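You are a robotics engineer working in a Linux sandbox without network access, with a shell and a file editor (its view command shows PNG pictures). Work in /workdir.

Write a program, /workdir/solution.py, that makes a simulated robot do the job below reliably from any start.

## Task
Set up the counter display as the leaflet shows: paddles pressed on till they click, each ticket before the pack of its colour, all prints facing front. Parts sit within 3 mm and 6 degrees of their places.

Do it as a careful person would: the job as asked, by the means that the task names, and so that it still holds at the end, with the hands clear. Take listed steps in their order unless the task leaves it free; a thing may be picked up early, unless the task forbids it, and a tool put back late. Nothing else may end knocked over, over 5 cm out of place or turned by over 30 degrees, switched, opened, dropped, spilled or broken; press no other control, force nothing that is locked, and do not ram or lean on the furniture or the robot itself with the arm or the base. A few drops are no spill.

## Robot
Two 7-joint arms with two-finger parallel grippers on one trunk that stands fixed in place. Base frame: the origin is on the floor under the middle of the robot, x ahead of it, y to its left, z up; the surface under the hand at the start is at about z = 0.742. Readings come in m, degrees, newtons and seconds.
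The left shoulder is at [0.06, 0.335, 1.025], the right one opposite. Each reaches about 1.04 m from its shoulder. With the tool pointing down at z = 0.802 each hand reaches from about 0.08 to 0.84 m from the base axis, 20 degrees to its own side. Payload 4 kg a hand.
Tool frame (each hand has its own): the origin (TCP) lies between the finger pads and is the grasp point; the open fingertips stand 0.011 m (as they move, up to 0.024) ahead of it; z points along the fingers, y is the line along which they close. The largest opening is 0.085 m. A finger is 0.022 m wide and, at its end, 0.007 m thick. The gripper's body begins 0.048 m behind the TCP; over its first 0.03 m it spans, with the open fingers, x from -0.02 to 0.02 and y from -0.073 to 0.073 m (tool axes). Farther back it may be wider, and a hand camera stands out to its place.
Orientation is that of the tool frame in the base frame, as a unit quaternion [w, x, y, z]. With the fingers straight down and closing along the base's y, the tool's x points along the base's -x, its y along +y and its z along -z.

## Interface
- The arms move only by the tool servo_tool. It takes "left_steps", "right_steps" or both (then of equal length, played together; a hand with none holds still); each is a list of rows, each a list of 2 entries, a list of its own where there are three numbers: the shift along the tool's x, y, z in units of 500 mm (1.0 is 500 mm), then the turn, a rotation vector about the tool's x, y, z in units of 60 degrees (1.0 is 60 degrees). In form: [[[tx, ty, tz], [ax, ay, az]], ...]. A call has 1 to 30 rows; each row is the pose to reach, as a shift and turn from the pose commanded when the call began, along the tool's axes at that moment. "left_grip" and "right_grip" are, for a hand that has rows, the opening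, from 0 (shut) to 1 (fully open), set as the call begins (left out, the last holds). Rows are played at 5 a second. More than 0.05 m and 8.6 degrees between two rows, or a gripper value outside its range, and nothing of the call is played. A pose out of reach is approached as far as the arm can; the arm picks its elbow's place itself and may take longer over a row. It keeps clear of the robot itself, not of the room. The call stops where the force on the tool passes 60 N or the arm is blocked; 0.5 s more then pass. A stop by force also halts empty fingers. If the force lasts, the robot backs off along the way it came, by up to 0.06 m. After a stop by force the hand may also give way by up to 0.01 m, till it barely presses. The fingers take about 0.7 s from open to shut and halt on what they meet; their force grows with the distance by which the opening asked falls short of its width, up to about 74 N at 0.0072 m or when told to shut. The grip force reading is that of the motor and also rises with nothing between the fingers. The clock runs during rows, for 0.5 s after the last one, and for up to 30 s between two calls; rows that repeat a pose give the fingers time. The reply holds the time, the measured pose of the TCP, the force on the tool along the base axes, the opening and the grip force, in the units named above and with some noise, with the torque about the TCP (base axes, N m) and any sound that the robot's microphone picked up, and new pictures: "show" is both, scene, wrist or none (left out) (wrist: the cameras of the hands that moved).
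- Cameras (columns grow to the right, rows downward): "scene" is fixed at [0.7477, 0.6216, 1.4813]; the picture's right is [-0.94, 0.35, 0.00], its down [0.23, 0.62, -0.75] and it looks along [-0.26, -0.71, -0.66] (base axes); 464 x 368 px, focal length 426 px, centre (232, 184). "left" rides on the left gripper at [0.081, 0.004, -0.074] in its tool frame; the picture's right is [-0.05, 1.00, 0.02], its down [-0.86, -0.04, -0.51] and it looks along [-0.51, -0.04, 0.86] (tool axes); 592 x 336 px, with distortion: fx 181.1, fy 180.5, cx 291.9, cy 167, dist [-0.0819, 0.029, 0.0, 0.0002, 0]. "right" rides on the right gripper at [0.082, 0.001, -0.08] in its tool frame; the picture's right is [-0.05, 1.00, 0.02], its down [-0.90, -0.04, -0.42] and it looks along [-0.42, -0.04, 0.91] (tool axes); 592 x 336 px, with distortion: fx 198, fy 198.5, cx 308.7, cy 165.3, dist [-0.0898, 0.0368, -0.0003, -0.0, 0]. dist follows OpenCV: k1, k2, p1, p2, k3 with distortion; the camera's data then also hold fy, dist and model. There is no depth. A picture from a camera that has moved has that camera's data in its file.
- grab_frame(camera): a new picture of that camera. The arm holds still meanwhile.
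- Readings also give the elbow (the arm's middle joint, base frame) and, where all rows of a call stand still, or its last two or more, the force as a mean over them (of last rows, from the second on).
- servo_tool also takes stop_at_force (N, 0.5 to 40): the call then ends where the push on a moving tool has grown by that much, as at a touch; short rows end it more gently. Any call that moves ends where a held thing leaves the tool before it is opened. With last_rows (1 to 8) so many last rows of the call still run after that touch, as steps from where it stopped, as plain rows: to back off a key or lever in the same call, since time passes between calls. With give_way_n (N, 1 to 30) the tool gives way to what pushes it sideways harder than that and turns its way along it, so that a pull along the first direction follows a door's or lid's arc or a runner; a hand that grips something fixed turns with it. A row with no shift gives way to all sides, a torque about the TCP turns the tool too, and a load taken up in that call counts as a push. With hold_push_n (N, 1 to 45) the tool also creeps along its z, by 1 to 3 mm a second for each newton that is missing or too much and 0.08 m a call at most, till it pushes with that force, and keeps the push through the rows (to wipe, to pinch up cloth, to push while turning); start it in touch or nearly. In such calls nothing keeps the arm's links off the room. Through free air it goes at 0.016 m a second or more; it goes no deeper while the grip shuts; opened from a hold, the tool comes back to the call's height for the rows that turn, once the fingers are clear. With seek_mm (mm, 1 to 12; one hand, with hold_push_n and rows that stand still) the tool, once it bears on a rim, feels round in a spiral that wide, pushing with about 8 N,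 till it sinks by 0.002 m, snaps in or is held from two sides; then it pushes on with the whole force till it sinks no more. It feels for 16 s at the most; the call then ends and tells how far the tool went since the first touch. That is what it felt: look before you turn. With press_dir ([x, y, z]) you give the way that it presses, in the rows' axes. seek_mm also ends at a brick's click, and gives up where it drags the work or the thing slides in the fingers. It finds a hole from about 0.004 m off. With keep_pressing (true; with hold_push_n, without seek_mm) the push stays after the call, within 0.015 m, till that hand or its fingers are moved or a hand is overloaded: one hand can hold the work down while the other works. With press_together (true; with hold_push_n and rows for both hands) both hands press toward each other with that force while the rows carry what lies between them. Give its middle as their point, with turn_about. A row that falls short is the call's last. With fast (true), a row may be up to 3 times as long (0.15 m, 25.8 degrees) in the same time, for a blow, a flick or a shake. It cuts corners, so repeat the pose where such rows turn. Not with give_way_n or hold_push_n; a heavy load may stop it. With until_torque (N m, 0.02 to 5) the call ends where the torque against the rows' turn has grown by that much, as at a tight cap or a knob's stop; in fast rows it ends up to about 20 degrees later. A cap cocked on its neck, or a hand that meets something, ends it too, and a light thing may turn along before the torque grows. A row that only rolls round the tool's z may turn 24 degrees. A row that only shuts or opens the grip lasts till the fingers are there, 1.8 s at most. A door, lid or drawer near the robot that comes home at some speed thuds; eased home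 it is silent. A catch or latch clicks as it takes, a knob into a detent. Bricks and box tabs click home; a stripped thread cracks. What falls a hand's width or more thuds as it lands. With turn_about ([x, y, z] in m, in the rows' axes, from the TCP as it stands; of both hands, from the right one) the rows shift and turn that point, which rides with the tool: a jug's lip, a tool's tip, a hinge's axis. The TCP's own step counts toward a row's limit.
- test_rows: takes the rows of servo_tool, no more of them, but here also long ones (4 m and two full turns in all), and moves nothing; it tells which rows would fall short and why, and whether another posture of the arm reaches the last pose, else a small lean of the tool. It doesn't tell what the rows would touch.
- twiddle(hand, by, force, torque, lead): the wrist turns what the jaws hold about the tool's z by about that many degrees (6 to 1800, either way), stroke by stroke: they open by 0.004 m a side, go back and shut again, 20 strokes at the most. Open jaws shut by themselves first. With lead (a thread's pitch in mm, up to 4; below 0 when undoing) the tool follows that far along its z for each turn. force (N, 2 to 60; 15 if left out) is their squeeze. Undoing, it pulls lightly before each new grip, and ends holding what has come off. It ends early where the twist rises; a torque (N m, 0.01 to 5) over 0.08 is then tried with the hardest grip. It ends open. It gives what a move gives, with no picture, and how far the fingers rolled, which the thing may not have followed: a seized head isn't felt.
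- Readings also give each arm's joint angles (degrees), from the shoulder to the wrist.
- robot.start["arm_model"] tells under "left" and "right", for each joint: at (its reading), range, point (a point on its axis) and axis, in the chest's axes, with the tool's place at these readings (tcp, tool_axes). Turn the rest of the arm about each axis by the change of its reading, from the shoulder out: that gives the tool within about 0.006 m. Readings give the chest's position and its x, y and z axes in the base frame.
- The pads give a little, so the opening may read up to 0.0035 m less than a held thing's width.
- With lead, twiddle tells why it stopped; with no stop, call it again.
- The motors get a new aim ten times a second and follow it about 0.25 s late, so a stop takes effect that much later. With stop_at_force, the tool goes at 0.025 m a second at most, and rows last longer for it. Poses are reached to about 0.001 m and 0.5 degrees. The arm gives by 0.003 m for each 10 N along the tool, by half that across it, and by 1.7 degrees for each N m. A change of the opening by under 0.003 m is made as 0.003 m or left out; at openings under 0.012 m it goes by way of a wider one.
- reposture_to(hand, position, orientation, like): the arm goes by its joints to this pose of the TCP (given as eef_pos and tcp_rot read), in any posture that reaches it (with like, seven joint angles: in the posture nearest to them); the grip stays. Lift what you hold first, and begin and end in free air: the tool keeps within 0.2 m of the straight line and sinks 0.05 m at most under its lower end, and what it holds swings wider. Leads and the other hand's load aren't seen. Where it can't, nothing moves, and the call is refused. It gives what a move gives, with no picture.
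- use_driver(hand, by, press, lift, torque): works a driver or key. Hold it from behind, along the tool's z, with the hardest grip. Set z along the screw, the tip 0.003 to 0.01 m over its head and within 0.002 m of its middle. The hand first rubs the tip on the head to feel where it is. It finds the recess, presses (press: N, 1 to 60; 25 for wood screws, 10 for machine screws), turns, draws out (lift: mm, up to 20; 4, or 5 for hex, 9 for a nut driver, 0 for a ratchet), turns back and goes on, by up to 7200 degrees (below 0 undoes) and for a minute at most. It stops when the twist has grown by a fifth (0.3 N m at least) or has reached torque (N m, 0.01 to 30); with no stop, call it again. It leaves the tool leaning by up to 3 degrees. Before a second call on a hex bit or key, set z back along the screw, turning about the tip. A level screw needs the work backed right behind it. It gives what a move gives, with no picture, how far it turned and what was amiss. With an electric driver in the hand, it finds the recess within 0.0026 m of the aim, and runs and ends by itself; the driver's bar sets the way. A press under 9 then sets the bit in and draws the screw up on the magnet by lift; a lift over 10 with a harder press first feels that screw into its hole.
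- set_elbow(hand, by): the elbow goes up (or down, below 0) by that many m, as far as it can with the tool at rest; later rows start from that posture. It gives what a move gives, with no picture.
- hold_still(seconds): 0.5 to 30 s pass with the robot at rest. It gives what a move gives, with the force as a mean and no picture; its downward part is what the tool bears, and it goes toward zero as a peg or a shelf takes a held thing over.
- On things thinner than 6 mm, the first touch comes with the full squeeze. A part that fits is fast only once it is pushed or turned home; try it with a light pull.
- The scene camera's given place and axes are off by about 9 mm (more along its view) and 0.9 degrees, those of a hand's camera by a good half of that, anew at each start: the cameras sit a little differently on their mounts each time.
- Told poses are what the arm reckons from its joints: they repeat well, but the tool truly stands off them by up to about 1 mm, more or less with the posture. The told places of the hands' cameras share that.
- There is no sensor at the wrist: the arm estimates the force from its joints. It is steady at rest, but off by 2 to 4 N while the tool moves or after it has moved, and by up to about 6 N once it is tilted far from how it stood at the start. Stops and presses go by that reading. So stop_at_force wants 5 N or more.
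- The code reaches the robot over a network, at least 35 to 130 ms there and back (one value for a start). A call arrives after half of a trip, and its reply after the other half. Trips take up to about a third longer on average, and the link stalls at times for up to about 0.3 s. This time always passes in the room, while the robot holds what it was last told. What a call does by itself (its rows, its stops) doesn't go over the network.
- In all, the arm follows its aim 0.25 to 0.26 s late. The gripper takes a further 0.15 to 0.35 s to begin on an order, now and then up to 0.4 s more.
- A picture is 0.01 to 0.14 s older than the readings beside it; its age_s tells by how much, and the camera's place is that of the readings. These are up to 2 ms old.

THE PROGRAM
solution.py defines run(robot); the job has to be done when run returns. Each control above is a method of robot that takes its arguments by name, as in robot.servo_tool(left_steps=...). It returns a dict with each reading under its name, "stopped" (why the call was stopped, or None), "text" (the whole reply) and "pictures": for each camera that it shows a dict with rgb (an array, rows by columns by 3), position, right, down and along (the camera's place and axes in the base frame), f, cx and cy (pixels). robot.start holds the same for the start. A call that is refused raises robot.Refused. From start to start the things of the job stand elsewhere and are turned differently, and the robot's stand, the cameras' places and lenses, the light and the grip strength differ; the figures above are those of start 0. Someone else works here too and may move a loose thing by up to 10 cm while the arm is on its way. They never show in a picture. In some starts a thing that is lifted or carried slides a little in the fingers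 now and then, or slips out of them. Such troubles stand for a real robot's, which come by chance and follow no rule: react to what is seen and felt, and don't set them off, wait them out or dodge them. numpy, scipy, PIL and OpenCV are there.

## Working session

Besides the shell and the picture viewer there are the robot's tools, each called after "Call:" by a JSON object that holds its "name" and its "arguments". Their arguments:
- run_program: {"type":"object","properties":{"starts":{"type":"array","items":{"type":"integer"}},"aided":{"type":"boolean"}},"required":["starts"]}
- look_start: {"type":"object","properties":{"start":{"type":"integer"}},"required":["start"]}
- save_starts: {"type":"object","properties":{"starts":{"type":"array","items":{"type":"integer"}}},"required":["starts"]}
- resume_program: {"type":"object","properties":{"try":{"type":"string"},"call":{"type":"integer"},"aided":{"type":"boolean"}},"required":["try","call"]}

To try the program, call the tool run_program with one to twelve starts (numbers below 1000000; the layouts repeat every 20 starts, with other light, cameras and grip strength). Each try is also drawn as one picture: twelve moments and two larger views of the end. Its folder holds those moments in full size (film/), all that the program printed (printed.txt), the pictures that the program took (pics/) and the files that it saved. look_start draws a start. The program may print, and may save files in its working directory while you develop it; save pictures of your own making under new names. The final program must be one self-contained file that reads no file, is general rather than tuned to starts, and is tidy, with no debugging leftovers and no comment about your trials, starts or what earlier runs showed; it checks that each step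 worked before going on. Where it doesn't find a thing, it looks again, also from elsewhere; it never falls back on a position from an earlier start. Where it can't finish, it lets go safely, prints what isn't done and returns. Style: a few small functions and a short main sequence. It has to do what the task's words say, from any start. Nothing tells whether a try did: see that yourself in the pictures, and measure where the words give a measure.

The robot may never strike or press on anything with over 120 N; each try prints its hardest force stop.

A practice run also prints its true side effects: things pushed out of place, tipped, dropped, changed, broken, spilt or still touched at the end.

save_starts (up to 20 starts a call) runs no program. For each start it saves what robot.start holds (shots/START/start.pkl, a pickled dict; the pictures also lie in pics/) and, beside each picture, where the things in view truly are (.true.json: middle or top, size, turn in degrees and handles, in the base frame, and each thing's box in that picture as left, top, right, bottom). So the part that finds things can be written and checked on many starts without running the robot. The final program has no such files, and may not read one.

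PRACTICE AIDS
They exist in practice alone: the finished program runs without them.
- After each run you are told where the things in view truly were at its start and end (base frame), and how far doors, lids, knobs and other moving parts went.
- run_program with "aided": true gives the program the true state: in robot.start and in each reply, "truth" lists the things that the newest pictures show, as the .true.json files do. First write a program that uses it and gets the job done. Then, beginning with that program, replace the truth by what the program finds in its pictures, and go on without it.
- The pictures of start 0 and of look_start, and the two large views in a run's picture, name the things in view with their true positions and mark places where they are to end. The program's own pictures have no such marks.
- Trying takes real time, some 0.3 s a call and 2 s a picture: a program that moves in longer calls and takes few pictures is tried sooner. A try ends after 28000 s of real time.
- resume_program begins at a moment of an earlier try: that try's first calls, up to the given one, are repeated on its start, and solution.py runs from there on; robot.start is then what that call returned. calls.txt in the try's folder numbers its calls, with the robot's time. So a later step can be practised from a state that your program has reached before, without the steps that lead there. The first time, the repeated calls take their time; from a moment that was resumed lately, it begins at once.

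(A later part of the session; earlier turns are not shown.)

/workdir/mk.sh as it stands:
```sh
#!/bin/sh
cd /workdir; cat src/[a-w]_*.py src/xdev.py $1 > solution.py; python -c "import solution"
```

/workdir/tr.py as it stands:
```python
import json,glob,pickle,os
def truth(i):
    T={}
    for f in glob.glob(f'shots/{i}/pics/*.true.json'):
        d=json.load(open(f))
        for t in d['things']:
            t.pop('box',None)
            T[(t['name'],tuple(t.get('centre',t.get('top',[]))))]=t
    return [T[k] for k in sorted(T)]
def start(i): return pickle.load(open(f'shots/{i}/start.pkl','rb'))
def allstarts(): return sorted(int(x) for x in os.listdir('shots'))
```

```bash
cd /workdir && cat src/f_bench.py src/g_survey.py src/h_setup.py
```

```text
# ---------------------------------------------------------------- the counter, and moving over it

USUAL_SCALE = 0.96 * MM
CROSSING_HEIGHT = 0.105


@dataclass(eq=False)
class Part:
    kind: Kind
    shape: Shape
    side: int                   # on which side of the base it is supplied
    place: np.ndarray = None    # None while it is held or lost
    last_seen: np.ndarray = None
    front_known: bool = False
    seat: np.ndarray = None     # in the base's frame, once it is seen to sit there

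    @cached_property
    def holder(self):
        """A slot of the kind that may hide a plate's foot."""
        return Shape([box(span(0, self.shape.size[0] / MM + 6), (-5, 5), (-1, 10))], MM, 50 * MM)


class Bench:
    """The robot, and what is known about the counter."""

    def __init__(self, robot):
        self.robot, self.arms = robot, [Arm(robot, "left"), Arm(robot, "right")]
        self.scale, self.base_shape = USUAL_SCALE, Shape(base_solids(), USUAL_SCALE)
        self.base, self.leaflet, self.parts = None, None, []

    @property
    def table(self):
        return self.base[2, 3] - DECK_HEIGHT * self.scale

    @property
    def floors(self):
        """The heights at which loose parts may stand."""
        return self.table + BOARD_HEIGHT * self.scale, self.table

    def other(self, arm):
        return self.arms[arm is self.arms[0]]

    def nearest_arm(self, point):
        return min(self.arms, key=lambda arm: norm(arm.shoulder - point))

    def move_base(self, place):
        self.base = place
        for part in self.parts:
            if part.seat is not None:
                part.place = place @ part.seat

    def board(self, side):
        """Roughly the middle of the board on this side."""
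        return self.base[:3, 3] + (0, 0.31 * side, 0.02)

    def bodies(self, without=None):
        """Everything known to stand on the counter, as (shape, pose)."""
        things = [(self.base_shape, self.base), (LEAFLET, self.leaflet)]
        things += [(part.shape, part.place) for part in self.parts if part is not without]
        return [thing for thing in things if thing[1] is not None]

    def is_free(self, arm, tool, margin):
        """Whether the arm keeps clear of the things and of the other arm at this pose."""
        other, elbow = self.other(arm), arm.posture(tool)[2]
        if elbow is not None:
            gaps = norm(arm.links(elbow, tool)[:, None] - other.links(other.elbow, other.tool), axis=2)
            if gaps.min() < 0.11 + margin:
                return False
        return clearance(arm.bodies(tool), self.bodies() + other.bodies(other.tool), margin) >= margin

    def route(self, arm, target):
        """Three legs of poses to the target (up, across, down), or None."""
        surveyed = self.leaflet is not None and all(part.last_seen is not None for part in self.parts)
        least = self.base[2, 3] + CROSSING_HEIGHT + (0 if surveyed else 0.1) if self.base is not None else 0.97
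        for height in least + np.arange(0, 0.2, 0.035):
            start, end = arm.raised(arm.tool, height), arm.raised(target, height)
            across = min((between(start, end, None, way) for way in (False, True)), key=lambda way: wrist_jump(arm, way))
            if all(self.is_free(arm, tool, 0.018) for tool in across):
                return between(arm.tool, start), across, between(end, target)
        return None

    def can_reach(self, arm, tool):
        return arm.posture(tool)[1] is not None and self.is_free(arm, tool, 0.03) and bool(self.route(arm, tool))

    def travel(self, arm, target):
        """Take the hand to the target, over everything that stands in between."""
        if arm.is_at(target):
            return
        legs = self.route(arm, target) if arm.posture(target)[1] is not None else None
        if legs is None:
            raise Trouble(f"the {arm.side} hand has no free way")
        up, across, down = legs
        if not arm.is_at(up[-1]):
            arm.move(up[-1])
        for first in range(0, len(across), 20):
            arm.follow(across[first:first + 20])
            if not arm.is_at(across[first:first + 20][-1]):
                break
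        if not arm.is_at(across[-1]) or arm.room(arm.joints)[:7].min() < 7:
            high = self.base[2, 3] + 0.24 if self.base is not None else 1.0
            arm.move(arm.raised(arm.tool, high), 0.15)
            arm.reposture(arm.raised(target, high))
            arm.move(across[-1], 0.15)
        arm.move(target)
        if not arm.is_at(target):
            raise Trouble(f"the {arm.side} hand was held up")

    def open_hand(self, arm, opening=FULL_OPENING):
        """Set the opening of an empty hand, clear above everything."""
        if abs(arm.gap - opening) > MM:
            self.travel(arm, arm.raised(arm.tool, self.base[2, 3] + CROSSING_HEIGHT))
            arm.grip(opening)

    def park(self, arm):
        """Take the empty hand out of the way, to its own side."""
        self.travel(arm, shift(0.3, 0.5 * arm.outward, 1.02) @ turn("z", -90 * arm.outward) @ DOWN)
        self.open_hand(arm)


def wrist_jump(arm, poses):
    """The largest change of the last joint between poses on a way; it is large where the way passes its stop."""
    angles = [arm.joints] + [arm.posture(tool)[1] for tool in poses[::-3][::-1]]
    return abs(np.diff([joints[6] for joints in angles if joints is not None])).max(initial=0) + len(poses)


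# ---------------------------------------------------------------- finding the parts

def resting(shape, rotation):
    """The pose of the shape turned so, centred on the origin and resting on z = 0."""
    return shift(*-apply(rotation, shape.middle)[:2], -apply(rotation, shape.corners)[:, 2].min()) @ rotation


def likeness(views, part, place, blockers):
    """Whether the part's colour shows at this pose, or the bright top edge of a clear part; from 0 to 1."""
    def shades(points):
        return np.concatenate([view.shades(points, part.kind.colour, blockers) for view in views])

    if part.kind.colour in HUES:
        like = shades(apply(place, part.shape.filling)) / 0.35
    else:
        points, outward = top_outline(part.shape, place)
        outward = np.pad(outward, ((0, 0), (0, 1))) * MM
        like = np.clip((shades(points - 1.9 * outward) - shades(points + 3 * outward)) / 0.1, 0, 1) / 0.8
    return min(1, np.nansum(like) / (np.isfinite(like).sum() + 3))


def print_evidence(views, part, place, blockers):
    """How strongly the views show the prints where they should be at this pose; below zero if they are not."""
    total = 0
    for (xs, y, zs, printed), view in itertools.product(part.kind.prints, views):
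        points = apply(place, box(np.linspace(*xs, 9), [y], np.linspace(*zs, 4)) * part.shape.scale)
        facing = unit(view.camera[:3, 3] - points.mean(0)) @ place[:3, 1] * np.sign(y)
        if facing > 0.2:
            total += printed * (facing - 0.2) * np.nansum(0.7 - view.shades(points, part.kind.colour, blockers)) / 36
    return total


def face_up(bench, part, views):
    """Turn the part's pose round if its prints say so."""
    poses = part.place, part.place @ turn("z", 180)
    ahead, behind = (print_evidence(views, part, place, bench.bodies(part)) for place in poses)
    part.place = poses[int(behind > ahead)]
    part.front_known = not part.kind.prints or abs(ahead - behind) > 0.4
    if part.kind.prints: log('   prints %.2f %.2f' % (ahead, behind))  # DEV


def candidates(bench, part, views, middle, radius):
    """Poses at which the views may show such a part, the likeliest first."""
    shape, reach = part.shape, radius + norm(part.shape.size) / 2
    layers = Layers(views, part.kind.colour, middle - reach, middle + reach, 1.5 * MM)
    yaws = np.arange(0, 360 if part.kind in (DIVIDER, PADDLE) else 180, min(10, 0.3 / norm(shape.size[:2])))
    rolls = (0, 90, -90) if part.kind is PADDLE else (0,)
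    scored = [entry for roll in rolls for floor in bench.floors
              for entry in scan(layers, shape, resting(shape, turn("y", roll)), floor, yaws, 1)]
    return distinct([entry for entry in scored if entry[0] > 0.35], 50)


def overlaps(shape, place, bodies):
    inside = apply(place, shape.filling)
    return any((body.distance(apply(inv(at), inside)) < MM).mean() > 0.25 for body, at in bodies)


def confirm(bench, part, views, place, spread=(2, 2, 0.3, 1, 0.3, 3)):
    """The fitted pose of a resting part near this one, and how well the views bear it out."""
    bodies = bench.bodies(part)
    blockers = bodies + [(part.holder, place)] * bool(part.shape.size[1] < 0.01 and place[2, 2] > 0.9)
    place, support = refine(views, part.shape, place, spread, (4, 3, 2, 1.5), blockers)
    return place, 0 if overlaps(part.shape, place, bodies) else support * likeness(views, part, place, blockers)


def identify(bench, views, middle, parts, radius=0.22):
    """Look for these parts in views round a point, the largest first."""
    places = {}
    for part in sorted(parts, key=lambda part: -norm(part.shape.size)):
        if part.kind not in places:
            places[part.kind] = candidates(bench, part, views, middle, radius)
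        free = (place for place in places[part.kind] if not overlaps(part.shape, place, bench.bodies()))
        fits = [(*confirm(bench, part, views, shift(z=floor - lowest([(part.shape, place)])) @ place), odds)
                for place in itertools.islice(free, 2) for floor, odds in zip(bench.floors, (1, 0.85))]
        place, score, _ = max(fits, key=lambda entry: entry[1] * entry[2], default=(None, 0, 0))
        if score > 0.55:
            part.place, part.last_seen = place, place[:3, 3]
            face_up(bench, part, views)
            log('   found', part.kind.name, '%.2f sure %s' % (score, part.front_known), where(part))  # DEV
        else:  # DEV
            log('   NOT found', part.kind.name, '%.2f' % score)  # DEV


def look_round(bench, arm, middle):
    """Views of a region from five sides."""
    bench.park(bench.other(arm))
    bench.open_hand(arm)
    views = []
    for yaw in range(0, 281, 70):
        tool = arm.gaze(middle, yaw * arm.outward, 0.31, 15)
        if bench.can_reach(arm, tool):
            bench.travel(arm, tool)
            views.append(arm.look())
    return views


def inspect(bench, part):
    """Look at a part's faces from low down until it is clear which is its front."""
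    middle = apply(part.place, part.shape.middle)
    arm, views = bench.nearest_arm(middle), []
    bench.park(bench.other(arm))
    bench.open_hand(arm)
    for yaw in heading(part.place) + np.array([90, -90, 55, -55, 125, -125]):
        tool = arm.raised(arm.gaze(middle, yaw, 0.24, 15, 0.1), bench.base[2, 3] + CROSSING_HEIGHT)
        if not part.front_known and bench.can_reach(arm, tool):
            bench.travel(arm, tool)
            views.append(arm.look())
            face_up(bench, part, views)


def search(bench, part):
    """Look for a lost part, first where it was last seen; whatever else has moved there is found anew too."""
    places = [part.last_seen, bench.board(part.side), bench.board(0), bench.board(-part.side)]
    for place in (place for place in places if place is not None):
        middle = np.r_[place[:2], bench.table + 0.03]
        views = look_round(bench, bench.nearest_arm(middle), middle)
        for other in bench.parts:
            if other.place is not None and other.seat is None and norm(other.place[:3, 3] - middle) < 0.2:
                place, score = confirm(bench, other, views, other.place)
                other.place = place if score > 0.35 else None
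        identify(bench, views, middle, [other for other in bench.parts if other.place is None])
        if part.place is not None:
            return
    raise Trouble(f"the {part.kind.name} was not found")


# ---------------------------------------------------------------- getting to know the place

def find_base(bench):
    """The base's rough pose, from the first pictures or else from further ones."""
    counter = np.array([0.55, 0, 0.75])

    def views():
        for arm in bench.arms:
            yield View(arm, bench.robot.start["pictures"][arm.side])
        for x, arm in itertools.product((0.55, 0.4, 0.7), bench.arms):
            bench.park(bench.other(arm))
            bench.travel(arm, arm.gaze((x, 0.12 * arm.outward, counter[2]), 0, 0.38))
            yield arm.look()

    for view in views():
        place, support = spot_base(view, bench.base_shape, counter, 0.35, range(-190, 11, 4))
        if support > 0.66:
            return shift(*place[:3, 3]) @ turn("z", heading(place))
    raise Trouble("the display base was not found")


def base_views(bench, arm):
    """Pictures of the base from several sides, each with the pose at which it shows the base."""
    bench.park(bench.other(arm))
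    middle, seen = bench.base[:3, 3], []
    ahead = np.arctan2(*(middle - arm.shoulder)[1::-1]) / DEG
    for yaw, distance, pitch, aside in ((15, 0.27, 28, 0), (60, 0.21, -12, 0.07), (130, 0.17, 0, 0),
                                        (195, 0.21, 0, -0.07), (275, 0.24, 8, 0)):
        bench.travel(arm, arm.gaze(middle + (0, aside, 0), ahead + arm.outward * yaw, distance, pitch))
        view = arm.look()
        place, support = spot_base(view, bench.base_shape, middle, 0.06, heading(bench.base) + np.arange(-3, 4, 3))
        log('base view %.2f' % support)  # DEV
        if support > 0.55:
            seen.append((view, place))
    if len(seen) < 3:
        raise Trouble(f"the {arm.side} camera does not show the base clearly")
    return seen


def calibrate(bench, seen, far_views):
    """Solve for how the cameras truly sit, the base's pose and the kit's scale."""
    views = [view for view, _ in seen] + far_views
    shown = np.array([inv(view.camera) @ place for view, place in seen])
    spread = np.r_[[0.03] * 3, 1e-4, 1e-4, 0.05, [0.004, 0.004, 0.01, 0.012, 0.012, 0.012] * 2, 0.04]

    def relatives(x, slack):
        mounts = [twist(x[6:]), twist(x[12:])]
        sized = bench.base @ twist(x) @ np.diag([1 + x[18]] * 3 + [1])
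        return np.array([inv(shift(*off) @ view.told @ mounts[bench.arms.index(view.arm)]) @ sized
                         for view, off in zip(views, slack.reshape(-1, 3))])

    def misfit(x):
        error = relatives(x * spread, np.zeros(3 * len(seen))) / (1 + x[18] * spread[18]) - shown
        return np.r_[(error[:, :3] * (100, 100, 100, 1000)).ravel(), x]

    rough = least_squares(misfit, np.zeros(19), loss="soft_l1").x * spread
    fine, support = fit([(view, bench.base_shape, ()) for view in views], lambda x: relatives(rough + x[:19], x[19:]),
                        np.r_[spread, [0.0008] * 3 * len(views)], (4, 4, 3, 3, 2, 2, 1.5))
    if support < 0.55:
        raise Trouble("the pictures of the base do not agree")
    x = rough + fine[:19]
    log('calibrated', support, x * 1000, 'slack', fine[19:].std() * 1000)  # DEV
    bench.base, bench.scale = bench.base @ twist(x), bench.scale * (1 + x[18])
    teeth = apply(bench.base, bench.scale * box(range(-96, 97, SLOT_PITCH), (-53.7, 63.1), [15.4]))
    for arm, error in zip(bench.arms, (x[6:], x[12:])):
        arm.mount_error = twist(error)
        colours = np.vstack([view.values(view.rgb, teeth) for view, _ in seen if view.arm is arm])
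        arm.grey = np.float32(np.nanmedian(colours, 0) / TOOTH_COLOUR)


def find_leaflet(bench, views):
    middle = bench.base[:3, 3] + (0.25, 0, 0)
    layers = Layers(views, "white", middle - 0.55, middle + 0.55, 4 * MM)
    place, = distinct(scan(layers, LEAFLET, np.eye(4), bench.table, range(-136, -43, 2), 1), 1)
    return refine(views, LEAFLET, place, (10, 10, 2, 1, 0.2, 3), (6, 5, 4, 3, 2))


def read_order(bench, arm, views):
    """The packs' colours from left to right, as the leaflet's view from above shows them."""
    panel = box(np.arange(*PLAN_PANEL[0]), [0], np.arange(*PLAN_PANEL[1])) * MM
    target = bench.base[:3, 3] + (0.3, -0.06, 0.1)
    for yaw in (0, -15, 15, -30):
        bench.travel(arm, arm.gaze(target, yaw, 0.33, 35))
        views = views + [arm.look()]
        place, support = find_leaflet(bench, views)
        if support > 0.55:
            bench.leaflet, points = place, apply(place @ LEAFLET_FACE, panel)
            spots = {colour: panel[views[-1].shades(points, colour) > 0.5, 0] for colour in PACKS}
            log('leaflet %.2f' % support, {c: len(x) for c, x in spots.items()})  # DEV
            if min(map(len, spots.values())) > 30:
                return sorted(PACKS, key=lambda colour: np.median(spots[colour]))
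            target = points.mean(0) + (0, 0, 0.06)
    raise Trouble("the leaflet could not be read")


def steps(order):
    """The leaflet's steps: for each, the kinds of part and their seats (x, y in mm, turn) on the base."""
    borders, rows = lanes(order)
    return [[(DIVIDER, (x, DIVIDER_Y, 90)) for x in borders],
            [(PADDLE, (x, stud_y - 16, 0)) for _, x, stud_y in rows],
            [(FENCE, (0, FENCE_Y, 0))],
            [(pack(colour), (x, PACK_FRONT_Y + PACKS[colour][1] / 2, 0)) for colour, x, _ in rows],
            [(ticket(colour), (x, TICKET_Y, 0)) for colour, x, _ in rows],
            [(SIGN, (0, SIGN_Y, 0))]]


def get_ready(bench):
    """Look over the counter, read the leaflet and find the parts; returns the steps as lists of (kind, seat)."""
    bench.base = find_base(bench)
    seen, surveys = [], {}
    for arm in bench.arms:
        seen += base_views(bench, arm)
        surveys[arm.outward] = look_round(bench, arm, bench.board(arm.outward))
    calibrate(bench, seen, surveys[1] + surveys[-1])
    order = read_order(bench, bench.arms[1], [seen[0][0], surveys[1][0], surveys[-1][0]])
    log('order', order)  # DEV
    bench.base_shape = Shape(base_solids(order), bench.scale)
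    plan = [[(kind, shift(x * bench.scale, y * bench.scale) @ turn("z", yaw)) for kind, (x, y, yaw) in step]
            for step in steps(order)]
    bench.parts = [Part(kind, Shape(kind.solids, bench.scale), -1 if kind.prints else 1)
                   for step in plan for kind, _ in step]
    for side, views in surveys.items():
        identify(bench, views, bench.board(side), [part for part in bench.parts if part.side == side])
    return plan
```

```bash
cd /workdir && cat src/i_plan.py src/j_handle.py src/xdev.py
```

```text
# ---------------------------------------------------------------- choosing a grasp

STAND_OFF = shift(z=-0.055)


@dataclass
class Grasp:
    cost: float = np.inf
    part: Part = None
    arm: Arm = None
    hold: np.ndarray = None     # the tool's pose in the part's frame
    width: float = 0
    opening: float = 0
    goal: np.ndarray = None     # where the part is to go, in the base's frame


def holds(part):
    """Ways to hold a part: (dislike, tool pose in the part's frame, width)."""
    for (axis, point, width, dislike), depth, tilt, flip in itertools.product(
            part.kind.grips, (15, 10, 5, 1), range(-180, 180, 15), (0, 180)):
        width *= part.shape.scale
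        hold = (shift(*np.multiply(point, part.shape.scale)) @ turn("z", flip + 90 * (axis == "x")) @ turn("y", tilt)
                @ DOWN @ shift(z=depth * MM - fingertip(width)))
        yield dislike + (15 - depth) / 7, hold, width


def cramp(tools, opening, bodies, floor):
    """A cost for the hand's nearness to the bodies and to the floor at these poses."""
    hand = [body for tool in tools for body in hand_bodies(tool, opening)]
    room = min(clearance(hand, bodies, 0.012), lowest(hand) - floor)
    return np.inf if room < 0.0005 else 0.008 / room - 0.008 / 0.012


def best_grasp(bench, part, goals):
    """The easiest way to take the part from where it is to one of the goals."""
    options, best, bodies = [], Grasp(), bench.bodies(part)
    for (dislike, hold, width), goal in itertools.product(holds(part), goals):
        leans = np.arccos([-(place @ hold)[2, 2].clip(-1, 1) for place in (part.place, goal)]) / DEG
        if leans.max() < 80:
            options.append((dislike + (leans / 30) @ (leans / 30), hold, width, goal))
    floor = lowest([(part.shape, part.place)])
    for dislike, hold, width, goal in sorted(options, key=lambda option: option[0]):
        if dislike >= best.cost:
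            break
        take, put = part.place @ hold, bench.base @ goal @ hold
        stations = take, take @ STAND_OFF, shift(z=0.03) @ take, put, shift(z=part.kind.guide * MM + 0.03) @ put
        strain = {arm: sum(arm.posture(tool)[0] for tool in stations) / 2.5 for arm in bench.arms}
        arm = min(strain, key=strain.get)
        if dislike + strain[arm] < best.cost and clearance(hand_bodies(hold, width + 0.004), [(part.shape, np.eye(4))]) > 0:
            tight = {spare: cramp(stations[:3], width + spare, bodies, floor) + 0.012 / spare - 0.6
                     for spare in (0.006, 0.009, 0.013, 0.02) if width + spare <= FULL_OPENING}
            spare = min(tight, key=tight.get, default=None)
            cost = (dislike + strain[arm] + tight.get(spare, np.inf)
                    + cramp([put, put @ STAND_OFF], width + 0.008, bodies, bench.table))
            if cost < best.cost:
                best = Grasp(cost, part, arm, hold, width, width + spare, goal)
    return best


def stopovers(bench, part):
    """Free spots on the deck and behind the base where the part can be stood upright for a new grasp."""
    spots = [(x, -22, 0) for x in (0, -80, 80)] + [(x, 135, -DECK_HEIGHT) for x in (0, -100, 100)]
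    for spot in spots:
        goals = [shift(*np.multiply(spot, bench.scale)) @ resting(part.shape, turn("z", yaw)) for yaw in range(0, 360, 30)]
        yield [goal for goal in goals if clearance([(part.shape, shift(z=0.004) @ bench.base @ goal)],
                                                   bench.bodies(part), 0.003) >= 0.003]


def choose_grasp(bench, parts, seat):
    """The best grasp that takes one of the parts to the seat, or failing that to a stopover."""
    seats = [seat, seat @ turn("z", 180)] if parts[0].kind is FENCE else [seat]
    best = min((best_grasp(bench, part, seats) for part in parts), key=lambda grasp: grasp.cost)
    for part in parts:
        for goals in stopovers(bench, part) if best.cost > 12 and part.kind is not SIGN else ():
            grasp = best_grasp(bench, part, goals)
            if grasp.cost + 4 < best.cost:
                return grasp
    if best.part is None:
        raise Trouble(f"there is no way to grasp the {parts[0].kind.name}")
    return best


def take_watch(bench, arm, place):
    """Bring the other hand's camera to where it sees the face of the held part at this pose."""
    watcher, shape, options = bench.other(arm), arm.part.shape, []
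    points = apply(place, shape.points[shape.points[:, 2] < 0.06][::3])
    blockers = bench.bodies() + hand_bodies(arm.tool, arm.gap)
    for yaw, pitch, distance in itertools.product(range(0, 360, 15), (20, 40), (0.24, 0.29, 0.35)):
        tool = watcher.gaze(points.mean(0), yaw, distance, pitch, 0.1)
        awkward, eye = watcher.posture(tool)[0], (tool @ watcher.mount)[:3, 3]
        if awkward < np.inf:
            hidden = np.any([body.hides(apply(inv(at), eye), apply(inv(at), points)) for body, at in blockers], 0).mean()
            aslant = 1 - abs(unit(eye - points.mean(0)) @ place[:3, 1])
            away = max(0, (points[0, 1] - eye[1]) * watcher.outward)
            options.append((awkward + 5 * hidden + 5 * aslant + 12 * distance + 10 * away, tool))
    for _, tool in sorted(options, key=lambda option: option[0]):
        if bench.can_reach(watcher, tool):
            log('watch %.2f' % _, apply(inv(place), (tool @ watcher.mount)[:3, 3]) * 1000)  # DEV
            return bench.travel(watcher, tool)
    raise Trouble("the other hand finds no place to watch from")


# ---------------------------------------------------------------- watching the work

def misfit(shape, a, b):
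    """How far apart the shape's corners are at two poses."""
    return norm(apply(a, shape.corners) - apply(b, shape.corners), axis=1).max()


def follow_base(bench, views, blockers):
    """Take note if the views show that the base has been moved."""
    place, support = refine(views, bench.base_shape, bench.base, (3, 3, 0.01, 0.01, 0.01, 1), (5, 4, 3, 2), blockers)
    log('   base %.2f %.1f' % (support, misfit(bench.base_shape, place, bench.base) * 1000))  # DEV
    if support < 0.5:
        found, _ = spot_base(views[-1], bench.base_shape, bench.base[:3, 3], 0.12, heading(place) + np.arange(-40, 41, 4))
        found = shift(*found[:2, 3], place[2, 3]) @ turn("z", heading(found))
        found, better = refine(views, bench.base_shape, found, (3, 3, 0.01, 0.01, 0.01, 1), (5, 4, 3, 2), blockers)
        place = found if better > max(0.5, support + 0.1) else bench.base
    if misfit(bench.base_shape, place, bench.base) > 0.0025:
        log('BASE MOVED', (inv(bench.base) @ place)[:3, 3] * 1000, heading(inv(bench.base) @ place))  # DEV
        bench.move_base(place)


def register(bench, view, blockers):
    """Shift a view by the small error that the base shows it to have."""
    middle = shift(*view.tool[:3, 3])

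    def offset(x):
        return middle @ twist(x) @ inv(middle)

    x, support = fit([(view, bench.base_shape, blockers)], lambda x: [inv(offset(x) @ view.camera) @ bench.base],
                     [0.001] * 3 + [0.002] * 3, (4, 3, 2, 1.5))
    log('   register', view.arm.side[0], '%.2f' % support, x[:3] * 1000, x[3:] / DEG)  # DEV
    view.told, view.tool = offset(x) @ view.told, offset(x) @ view.tool


def look_with_both(bench, arm, part, place):
    """Views from this hand and the other, made to agree on the base; the part is thought to be at the place."""
    other = bench.other(arm)
    views = [arm.look(hand_bodies(other.tool, other.gap)), other.look(hand_bodies(arm.tool, arm.gap))]
    blockers = bench.bodies(part)[1:] + [(part.shape, place)]
    follow_base(bench, views, blockers)
    for view in views:
        register(bench, view, blockers)
    return views


def agreement(views, part, place, blockers):
    """How well the views bear out the part's outline and colour at this pose; short edges count nearly as long ones."""
    shape, total, weights = part.shape, 0, 0.1
    for view in views:
        relative = inv(view.camera) @ place
        index = view.edges(shape, relative, blockers)
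        _, _, offset, strength, length = view.match(shape, relative, index, 1.5)
        good = (abs(offset) < 1) * np.minimum(strength / 25, 1)
        if part.kind.colour in HUES:
            inside = shape.points[index] + np.clip(shape.middle - shape.points[index], -2 * MM, 2 * MM)
            good *= np.clip(0.2 + 1.6 * np.nan_to_num(view.shades(apply(place, inside), part.kind.colour)), 0, 1)
        way = abs(shape.tangents[index]).argmax(1)
        weight = length / (np.bincount(way, length, 3)[way] + 15) ** 0.75
        total, weights = total + weight @ good, weights + weight.sum()
    return total / weights


def locate_held(bench, arm):
    """Where both cameras see the held part, which may have slid or turned between the pads."""
    part, blockers, fits = arm.part, bench.bodies(), []
    views = look_with_both(bench, arm, part, arm.tool @ arm.held)
    tool, across = views[0].tool, abs(arm.held[1, :3]) > 0.7
    sliding = np.r_[np.where(across, 0.01, 4), np.where(across, 6, 0.01)]
    for x, z, angle in np.unique([slip * size for slip in np.diag((0.005, 0.005, 7)) for size in range(-3, 4)], axis=0):
        start = tool @ shift(x, 0, z) @ turn("y", angle) @ arm.held
        slid, _ = refine(views, part.shape, start, sliding, (5, 4, 3, 2), blockers)
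        place, _ = refine(views, part.shape, slid, [0.6] * 6, (3, 2, 1.5), blockers)
        unmoved = misfit(part.shape, slid, tool @ arm.held) < 0.003
        fits.append((agreement(views, part, place, blockers) + 0.06 * unmoved, slid, place))
    _, slid, place = max(fits, key=lambda entry: entry[0])
    d = inv(tool) @ slid @ inv(arm.held)  # DEV
    log('held %.2f like %.2f' % (_, likeness(views, part, place, blockers)), 'slid', d[[0, 2], 3] * 1000, '%.1f' % (rotvec(d)[1] / DEG), where(part, place))  # DEV
    arm.held = inv(tool) @ slid
    if part.kind.colour in HUES and likeness(views, part, place, blockers) < 0.5:
        arm.lose_part()
    return place


# ---------------------------------------------------------------- handling the parts

def pick(bench, grasp):
    arm, part = grasp.arm, grasp.part
    bench.park(bench.other(arm))
    bench.open_hand(arm, grasp.opening)
    bench.travel(arm, part.place @ grasp.hold @ STAND_OFF)
    place, score = confirm(bench, part, [arm.look()], part.place, (1.5, 1.5, 0.3, 0.5, 0.2, 1.5))
    log('pregrasp %.2f' % score, (inv(part.place) @ place)[:3, 3] * 1000, rotvec(inv(part.place) @ place) / DEG, where(part, place))  # DEV
    has_moved, part.place = score < 0.25 or misfit(part.shape, place, part.place) > 0.006, None
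    if has_moved:
        raise Trouble(f"the {part.kind.name} is not where it was")
    arm.move(place @ grasp.hold @ shift(z=-0.038))
    if arm.move(place @ grasp.hold, 0.025, stop_at_force=8)["stopped"]:
        arm.move(arm.tool @ STAND_OFF)
        raise Trouble(f"the fingers met something beside the {part.kind.name}")
    arm.grip(grasp.width - part.kind.squeeze)
    arm.part, arm.held, arm.sounds = part, inv(grasp.hold), ""
    arm.move(shift(z=0.03) @ arm.tool, 0.05)


def align(bench, arm, goal):
    """Correct the hand's pose until both cameras see the held part at the goal (in the base's frame)."""
    for _ in range(4):
        place = locate_held(bench, arm)
        arm.move(bench.base @ goal @ inv(place) @ arm.tool, 0.05)
        log('off %.1f' % (misfit(arm.part.shape, place, bench.base @ goal) * 1000))  # DEV
        if misfit(arm.part.shape, place, bench.base @ goal) < 0.0025:
            return


def let_go(arm):
    arm.grip(arm.gap + 0.009)
    arm.part.last_seen, arm.part = arm.tool[:3, 3], None
    arm.move(arm.tool @ STAND_OFF, 0.06)


def lower(arm, depth):
    """Take the held part straight down; a rigid one that lands on a rim feels round for the way in."""
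    bottom = shift(z=-depth) @ arm.tool
    arm.move(bottom, 0.012, stop_at_force=7)
    if arm.tool[2, 3] - bottom[2, 3] > 0.006 and arm.part.kind.squeeze > MM:
        arm.follow([arm.tool] * 3, hold_push_n=8, seek_mm=2, press_dir=(-arm.tool[2, :3]).tolist())


def put(bench, grasp):
    """Lower the held part to its goal, and let go once it is seen to be there."""
    arm, part = grasp.arm, grasp.part
    height = part.kind.guide * bench.scale + 0.004
    above = shift(z=height) @ grasp.goal
    bench.travel(arm, shift(z=0.028) @ bench.base @ above @ inv(arm.held))
    take_watch(bench, arm, bench.base @ above)
    for nudge in [(0, 0), (0, 0), (-MM, 0), (MM, 0), (0, MM), (0, -MM)] * 2:
        align(bench, arm, above @ shift(*nudge))
        start = arm.tool
        lower(arm, height + MM)
        place = locate_held(bench, arm)
        error = apply(inv(bench.base @ grasp.goal) @ place, part.shape.corners) - part.shape.corners
        log('DOWN', error.mean(0) * 1000, abs(error).max(0) * 1000)  # DEV
        if (abs(error) < (0.0035, 0.0035, 0.0055)).all():
            return let_go(arm)
        arm.move(shift(z=0.006) @ start, 0.04)
    raise Trouble(f"the {part.kind.name} does not go into its place")


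def press_home(bench, arm, seat):
    """Press a paddle's foot down on its stud with the shut fingertips until it clicks."""
    foot = bench.base @ seat @ shift(0, 19 * bench.scale, 12 * bench.scale)
    tool = min((foot @ turn("z", yaw) @ DOWN @ shift(z=-fingertip(0)) for yaw in (0, 180)),
               key=lambda tool: arm.posture(tool)[0] + apart(tool, arm.tool)[1] / 90)
    bench.open_hand(arm, 0)
    bench.travel(arm, shift(z=0.012) @ tool)
    arm.move(tool, 0.012, stop_at_force=7)
    for force in (18, 32, 45):
        if not has_clicked(arm):
            arm.follow([arm.tool] * 10, hold_push_n=force)
    arm.move(shift(z=0.07) @ arm.tool, 0.06)


def has_clicked(arm):
    return "snap" in arm.sounds or "click" in arm.sounds


def check(bench, grasp):
    """Look where the part has ended up."""
    part = grasp.part
    views = look_with_both(bench, grasp.arm, part, bench.base @ grasp.goal)
    goal, blockers = bench.base @ grasp.goal, bench.bodies(part)
    part.place, support = refine(views, part.shape, goal, [2] * 6, (4, 3, 2, 1.5), blockers)
    like = likeness(views, part, part.place, blockers)
    face_up(bench, part, views)
    log('VERIFY %.2f %.2f' % (support, like), (inv(goal) @ part.place)[:3, 3] * 1000, rotvec(inv(goal) @ part.place) / DEG, where(part, goal))  # DEV
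    if support < 0.4:
        part.place = None


def fill(bench, kind, seat):
    for _ in range(4):
        parts = [part for part in bench.parts if part.kind is kind and part.seat is None]
        try:
            if all(part.place is None for part in parts):
                search(bench, parts[0])
            if not parts[0].front_known and kind.prints:
                inspect(bench, parts[0])
            grasp = choose_grasp(bench, [part for part in parts if part.place is not None], seat)
            log('==== PLAN', kind.name, grasp.arm.side, '%.1f' % grasp.cost, grasp.hold[:3, 3] * 1000, grasp.hold[:3, 2], 'open %.0f' % (grasp.opening * 1000), 'goal', grasp.goal[:3, 3] * 1000, heading(grasp.goal))  # DEV
            part, is_seat = grasp.part, apart(grasp.goal, seat)[0] < MM
            pick(bench, grasp)
            put(bench, grasp)
            if kind is PADDLE and is_seat:
                press_home(bench, grasp.arm, seat)
            check(bench, grasp)
            if part.place is not None and norm(apply(part.place, part.shape.middle) - apply(bench.base @ seat, part.shape.middle)) < 0.003:
                part.seat = seat
                return True
        except Trouble as trouble:
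            log('TROUBLE', trouble)  # DEV
            print(trouble)
            if any(arm.part for arm in bench.arms):
                return False
    return False


def run(robot):
    bench = Bench(robot)
    hook(bench)  # DEV
    for step in get_ready(bench):
        for kind, seat in step:
            if not fill(bench, kind, seat):
                return print("not done:", kind.name)
    for arm in bench.arms:
        bench.park(arm)

import pickle,time,os
np.set_printoptions(precision=1,suppress=True,linewidth=250)
DEV={'calls':0,'truth':[],'views':[]}
def log(*a): open('log.txt','a').write('%d '%DEV['calls']+' '.join(' '.join(map(str,a)).split()).replace('[ ','[')+'\n')
def extra(r):
    return ' | '.join(l for l in r['text'].splitlines() if 'joints allow' not in l and not l.startswith(('left_','right_','clock','chest','truth')))[:300]
def where(part,place=None):
    place=part.place if place is None else place;c=apply(place,part.shape.middle)
    T=[t for t in DEV['truth'] if part.kind.name.split()[-1] in t['name'] and 'board' not in t['name'] and 'centre' in t]
    if not T: return 'at %s %.0f'%(c*1000,heading(place))
    t=min(T,key=lambda t:norm(c-t['centre']))
    return 'TRUE-this %s yaw %.0f tilt %s'%((t['centre']-c)*1000,(t['yaw']+90*(part.kind is DIVIDER)-heading(place)+180)%360-180,t['tilt'])
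class Spy:
    def __init__(s,r): s.r=r;s.start=r.start;s.Refused=r.Refused
    def __getattr__(s,n):
        def f(**k):
            r=getattr(s.r,n)(**k);DEV['calls']+=1
            if n=='grab_frame' and r.get('truth'): DEV['truth']=r['truth']
            if 'hold_push_n' in k: open('push.txt','a').write(r['text'].split('truth')[0]+'\n\n')
            return r
        return f
def hook(bench):
    bench.robot=Spy(bench.robot);DEV['bench']=bench
    for a in bench.arms: a.robot=bench.robot
    ol=Arm.look
    def look(s,*k):
        v=ol(s,*k);b=bench
        with open('views.pkl','ab') as f: pickle.dump(dict(call=DEV['calls'],side=s.side,lens={k:x for k,x in v.lens.items() if k!='rgb'},base=b.base,scale=b.scale,leaflet=b.leaflet,parts=[(p.kind.name,p.place,p.seat,p.last_seen) for p in b.parts],arms={a.side:dict(tool=a.tool,gap=a.gap,elbow=a.elbow,joints=a.joints,mount=a.mount,mount_error=a.mount_error,grey=a.grey,held=a.held,part=a.part and b.parts.index(a.part)) for a in b.arms},truth=DEV['truth']),f)
        return v
    Arm.look=look
```

```bash
cd /workdir && ./mk.sh && ls runs | tail -12 && cat mock.py rp.py ed.py
```

```text
011_start9
012_start0
012_start5
012_start9
013_start0
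013_start1
013_start10
013_start3
013_start4
013_start6
013_start7
013_start9
"""offline mock: python mock.py START [drop:NAME:rx:ry:yaw:x:y ...]  (x,y mm in base frame)"""
import sys,os,pickle,types,time
os.environ['OMP_NUM_THREADS']='1'
from tr import truth,start
import solution as S
from solution import *
COL=dict(white=(190,190,185),yellow=(200,170,30),orange=(215,110,40),green=(50,150,85),blue=(40,90,190),red=(180,35,30))
NAMES={'cell pack':pack('orange'),'tea light pack':pack('green'),'night bulb pack':pack('blue'),'orange ticket':ticket('orange'),'green ticket':ticket('green'),'blue ticket':ticket('blue'),'header sign':SIGN,'divider':DIVIDER,'front fence':FENCE,'paddle':PADDLE}
O=types.SimpleNamespace
class Mock:
    class Refused(Exception): pass
    def __init__(s,n,drops):
        s.start=st=start(n);T=truth(n);s.t=0;s.drops=drops;s.sc=sc=[t['size'][0]/240 for t in T if t['name']=='front fence'][0];s.parts=[];s.rays={}
        s.arms={k:Arm(s,k) for k in('left','right')};s.hold={};s.lens={k:dict(st['pictures'][k]) for k in s.arms}
        for t in T:
            if t['name'] in NAMES:
                k=NAMES[t['name']];sh=Shape(k.solids,sc);P=shift(*t['centre'])@turn('z',t['yaw']+90*(k is DIVIDER))@turn('y',90*(t['tilt']>45))@shift(*-sh.middle)
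                pr=[box(xs,(y*1.001,y+np.sign(y)*.1),zs) for xs,y,zs,p in k.prints if p>0]
                s.parts.append(O(name=t['name'],kind=k,shape=sh,T=P,draw=[(sh,COL[k.colour])]+([(Shape(pr,sc),(225,225,225))] if pr else [])))
        z=min(lowest([(p.shape,p.T)]) for p in s.parts);s.table=z-8*sc
        for p in s.parts: p.T=shift(z=z-lowest([(p.shape,p.T)]))@p.T
        t=[t for t in T if t['name']=='display base'];t=t[0] if t else dict(centre=np.mean([p.T[:3,3] for p in s.parts],0)-(0,.02,0),yaw=-100)
        s.base=shift(*t['centre'][:2],s.table+11.5*sc)@turn('z',t['yaw']);so=base_solids(('orange','green','blue'));s.bs=Shape(so,sc)
        L=shift(s.base[0,3]+.26,s.base[1,3]-.03,s.table)@turn('z',-95)
        s.fixed=[(Shape(so[:1]+so[19:],sc),s.base,(70,75,80)),(Shape(so[1:19],sc),s.base,(125,135,142)),(LEAFLET,L,(235,235,235))]
        s.fixed+=[(Shape([apply(LEAFLET_FACE,box((108+30*i,130+30*i),(-.5,0),(40,60))*MM)],1),L,COL[c]) for i,c in enumerate(PACKS)]
        for side in(0,1):
            c=np.array([p.T[:2,3] for p in s.parts if bool(p.kind.prints)==side]);c=(c.max(0)+c.min(0))/2;s.fixed.append((Shape([box((-135,135),(-135,135),(0,8))],sc),shift(*c,s.table),(110,115,120)))
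        for k in s.arms: st['pictures'][k]=s.render(k)
    def render(s,k):
        a=s.arms[k];L=s.lens[k];cam=a.tool@a.mount;v=View(a,L);Q=2
        if k not in s.rays:
            g=(np.stack(np.meshgrid(np.arange(592*Q),np.arange(336*Q)),-1)-.5)/Q
            u=(g-(L['cx'],L['cy']))/(L['f'],L['fy']);x=u.copy()
            for _ in range(12): r2=np.minimum((x*x).sum(-1,keepdims=True),2.2);x=u/(1+r2*(L['dist'][0]+r2*L['dist'][1]))
            s.rays[k]=np.dstack([x,np.ones(x.shape[:2])]).astype('f4')
        R=s.rays[k];dz=R@cam[2,:3].astype('f4');depth=np.where(dz<0,(s.table-cam[2,3])/np.minimum(dz,-1e-6),9).astype('f4');im=np.empty(R.shape,'f4');im[:]=(150,135,110)
        for sh,P,c in s.fixed+[(sh,p.T,c) for p in s.parts for sh,c in p.draw]+[(hand_shape(round(b.gap,3)),b.tool,(35,35,35)) for b in s.arms.values()]:
            rel=inv(cam)@P;I=inv(rel)
            for sol,pl in zip(sh.solids,sh.planes):
                q=apply(rel,sol)
                if q[:,2].max()<.02: continue
                px=v.pixels(q)*Q;lo=np.clip(px.min(0)-12,0,(592*Q,336*Q)).astype(int);hi=np.clip(px.max(0)+12,0,(592*Q,336*Q)).astype(int)
                if (hi<=lo).any(): continue
                w=np.s_[lo[1]:hi[1],lo[0]:hi[0]];rate=np.tensordot((pl[:,:3]@I[:3,:3]).astype('f4'),R[w],(1,2))+1e-9;t=-(pl[:,:3]@I[:3,3]+pl[:,3]).astype('f4')[:,None,None]/rate
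                tin=np.where(rate<0,t,0);t0=tin.max(0);hit=(t0>0)&(t0<np.where(rate>0,t,9).min(0))&(t0<depth[w])
                depth[w][hit]=t0[hit];im[w][hit]=(.68+.32*(pl[:,:3]@P[:3,:3].T@(-.35,.25,.9)))[tin[:,hit].argmax(0)][:,None]*c
        im=cv2.resize(im,(592,336),interpolation=cv2.INTER_AREA)
        return {**L,'rgb':np.clip(im+np.random.normal(0,1.5,im.shape),0,255).astype('u1'),'position':cam[:3,3],'right':cam[:3,0],'down':cam[:3,1],'along':cam[:3,2]}
    def reply(s,**k):
        r=dict(clock=round(s.t,1),stopped=None,text='');r.update(k);r['text']=str(r['stopped'] or '')
        for n,a in s.arms.items():
            c,j,e=a.posture(a.tool)
            if j is not None: a.joints,a.elbow=j,e
            r.update({n+'_eef_pos':a.tool[:3,3].copy(),n+'_tcp_rot':np.roll(Rotation.from_matrix(a.tool[:3,:3]).as_quat(),1),n+'_finger_gap':a.gap,n+'_grip_force':0,n+'_contact_force':[0,0,0],n+'_joint angles':a.joints,n+'_elbow':a.elbow})
        return r
    def grab_frame(s,camera): return dict(pictures={camera:s.render(camera)},truth=[dict(name=p.name,centre=apply(p.T,p.shape.middle),yaw=heading(p.T)-90*(p.kind is DIVIDER),tilt=round(np.arccos(np.clip(p.T[2,2],-1,1))/DEG)) for p in s.parts])
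    def hold_still(s,seconds): s.t+=seconds;return s.reply()
    def go(s,n,T):
        a=s.arms[n];a.tool=T
        if n in s.hold: p,h=s.hold[n];p.T=T@h
        held=[p for p,_ in s.hold.values()];me=hand_bodies(T,a.gap);o=s.arms['left' if n=='right' else 'right']
        for name,sh,P in [(p.name,p.shape,p.T) for p in s.parts if not any(p is q for q in held)]+[('base',s.bs,s.base),('leaflet',LEAFLET,s.fixed[2][1])]+[('hand',*b) for b in hand_bodies(o.tool,o.gap)]:
            d=clearance(me+([(s.hold[n][0].shape,s.hold[n][0].T)] if n in s.hold and name!='hand' else []),[(sh,P)],.001)
            if d<-.0015: S.log('MOCKHIT',n,name,'%.1f'%(d*1000))
        if lowest(me)<s.table-.002: S.log('MOCKHIT table')
    def reposture_to(s,hand,position,orientation,like=None): s.t+=5;s.go(hand,pose(position,Rotation.from_quat(np.roll(orientation,-1)).as_matrix()));return s.reply()
    def servo_tool(s,**k):
        n='left' if 'left_steps' in k else 'right';a=s.arms[n];rows=k[n+'_steps'];T0=a.tool;s.t+=.5+.2*len(rows)
        P=[T0@twist(np.r_[np.multiply(t,.5),np.multiply(r,60*DEG)]) for t,r in rows]
        if not 0<len(rows)<=30 or any(apart(x,y)[0]>.05 or apart(x,y)[1]>8.6 for x,y in zip([T0]+P,P)): raise s.Refused('rows')
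        if n+'_grip' in k:
            g=k[n+'_grip']*.085
            if g>a.gap: s.hold.pop(n,None)
            else:
                pad=apply(T0,box(np.arange(-10,11,2),np.arange(-a.gap/2,a.gap/2,.0002)/MM,fingertip(g)/MM-np.arange(0,36,1.5))*MM)
                for p in s.parts:
                    if norm(p.T[:3,3]-T0[:3,3])>.25: continue
                    y=apply(inv(T0),pad[p.shape.distance(apply(inv(p.T),pad))<0])[:,1]
                    if len(y) and np.ptp(y)+.0003>g: g=np.ptp(y);s.hold[n]=p,shift(y=-(y.max()+y.min())/2)@inv(T0)@p.T;break
            a.gap=g
        for T in P:
            s.go(n,T)
            for d in s.drops:
                if n in s.hold and d[0] in s.hold[n][0].name and lowest([(s.hold[n][0].shape,s.hold[n][0].T)])>s.table+.06:
                    p,_=s.hold.pop(n);s.drops.remove(d);rx,ry,yaw,x,y,z=map(float,d[1:]);p.T=s.base@shift(x*MM,y*MM,z*s.sc)@turn('z',yaw)@resting(p.shape,turn('x',rx)@turn('y',ry))
                    a.gap*='pack' in p.name;return s.reply(stopped='the held thing left the tool')
        return s.reply(**({'heard':'snap'} if k.get('hold_push_n',0)>20 else {}))
if __name__=='__main__':
    n=int(sys.argv[1]);m=Mock(n,[a.split(':') for a in sys.argv[2:]]);d=f'/tmp/mock{n}';os.system(f'rm -rf {d};mkdir {d}');os.chdir(d);t=time.time()
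    S.run(m);print('sim %.0f s, cpu %.0f s'%(m.t,time.time()-t),'hits',open('log.txt').read().count('MOCKHIT'))
    print('; '.join('%s %s %.0f'%(p.name[:9],((inv(m.base)@p.T)[:3,3]/m.sc).round().astype(int),heading(inv(m.base)@p.T)) for p in m.parts))
"""replay: R=Run('009_start9'); b=R.bench(call); v=R.view(call,b)"""
from dev import *
import os
class Run:
    def __init__(s,name):
        s.dir='/workdir/runs/'+name;s.rec={}
        with open(s.dir+'/views.pkl','rb') as f:
            while True:
                try: r=pickle.load(f);s.rec[r['call']]=r
                except EOFError: break
        pics=sorted((int(os.path.basename(p).split('_')[0]),p) for p in glob.glob(s.dir+'/pics/*.png') if not os.path.basename(p).startswith('000'))
        s.pic=dict(zip(sorted(s.rec),[p for _,p in pics][-len(s.rec):]))
    def bench(s,call):
        r=s.rec[call];b=Bench(types.SimpleNamespace(start=pickle.load(open('/workdir/shots/0/start.pkl','rb'))))
        b.base,b.scale,b.leaflet=r['base'],r['scale'],r['leaflet'];order=('orange','green','blue');b.base_shape=Shape(base_solids(order),b.scale)
        kinds={k.name:k for st in steps(order) for k,_ in st}
        for name,place,seat,last in r['parts']:
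            k=kinds[name];p=Part(k,Shape(k.solids,b.scale),-1 if k.prints else 1);p.place,p.seat,p.last_seen=place,seat,last;b.parts.append(p)
        for a in b.arms:
            a.__dict__.update(r['arms'][a.side]);a.part=None if a.part is None else b.parts[a.part]
        return b
    def view(s,call,b):
        r=s.rec[call];a=b.arms[r['side']=='right'];keep=a.tool,a.gap;a.tool,a.gap=r['arms'][a.side]['tool'],r['arms'][a.side]['gap']
        v=View(a,{**r['lens'],'rgb':cv2.imread(s.pic[call])[...,::-1]});a.tool,a.gap=keep;v.call=call;v.truth=r['truth'];return v
    def raw(s,call,z=1):
        im=cv2.resize(cv2.imread(s.pic[call])[::-1,::-1],None,fx=z,fy=z,interpolation=cv2.INTER_CUBIC if z>1 else cv2.INTER_AREA);im=(255*(im/255)**.8).astype('u1');cv2.putText(im,f'{s.dir.split("start")[1]}:{call}',(3,14),0,.5,(0,255,255),1);return im
if __name__=='__main__':
    ims=[];z=float(sys.argv[1]);cols=int(sys.argv[2])
    for a in sys.argv[3:]:
        if '_' in a: R=Run(a)
        elif '-' in a: lo,hi=map(int,a.split('-'));ims+=[R.raw(c,z) for c in R.rec if lo<=c<=hi]
        else: ims.append(R.raw(int(a),z))
    show(ims,cols)
def sub(f,a,b):
    f='/workdir/src/'+f;s=open(f).read();assert s.count(a)==1,(f,a,s.count(a));open(f,'w').write(s.replace(a,b))
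def cut(f,a,b,new):
    f='/workdir/src/'+f;s=open(f).read();i=s.index(a);j=s.index(b,i+1) if b else len(s);open(f,'w').write(s[:i]+new+s[j:])
```

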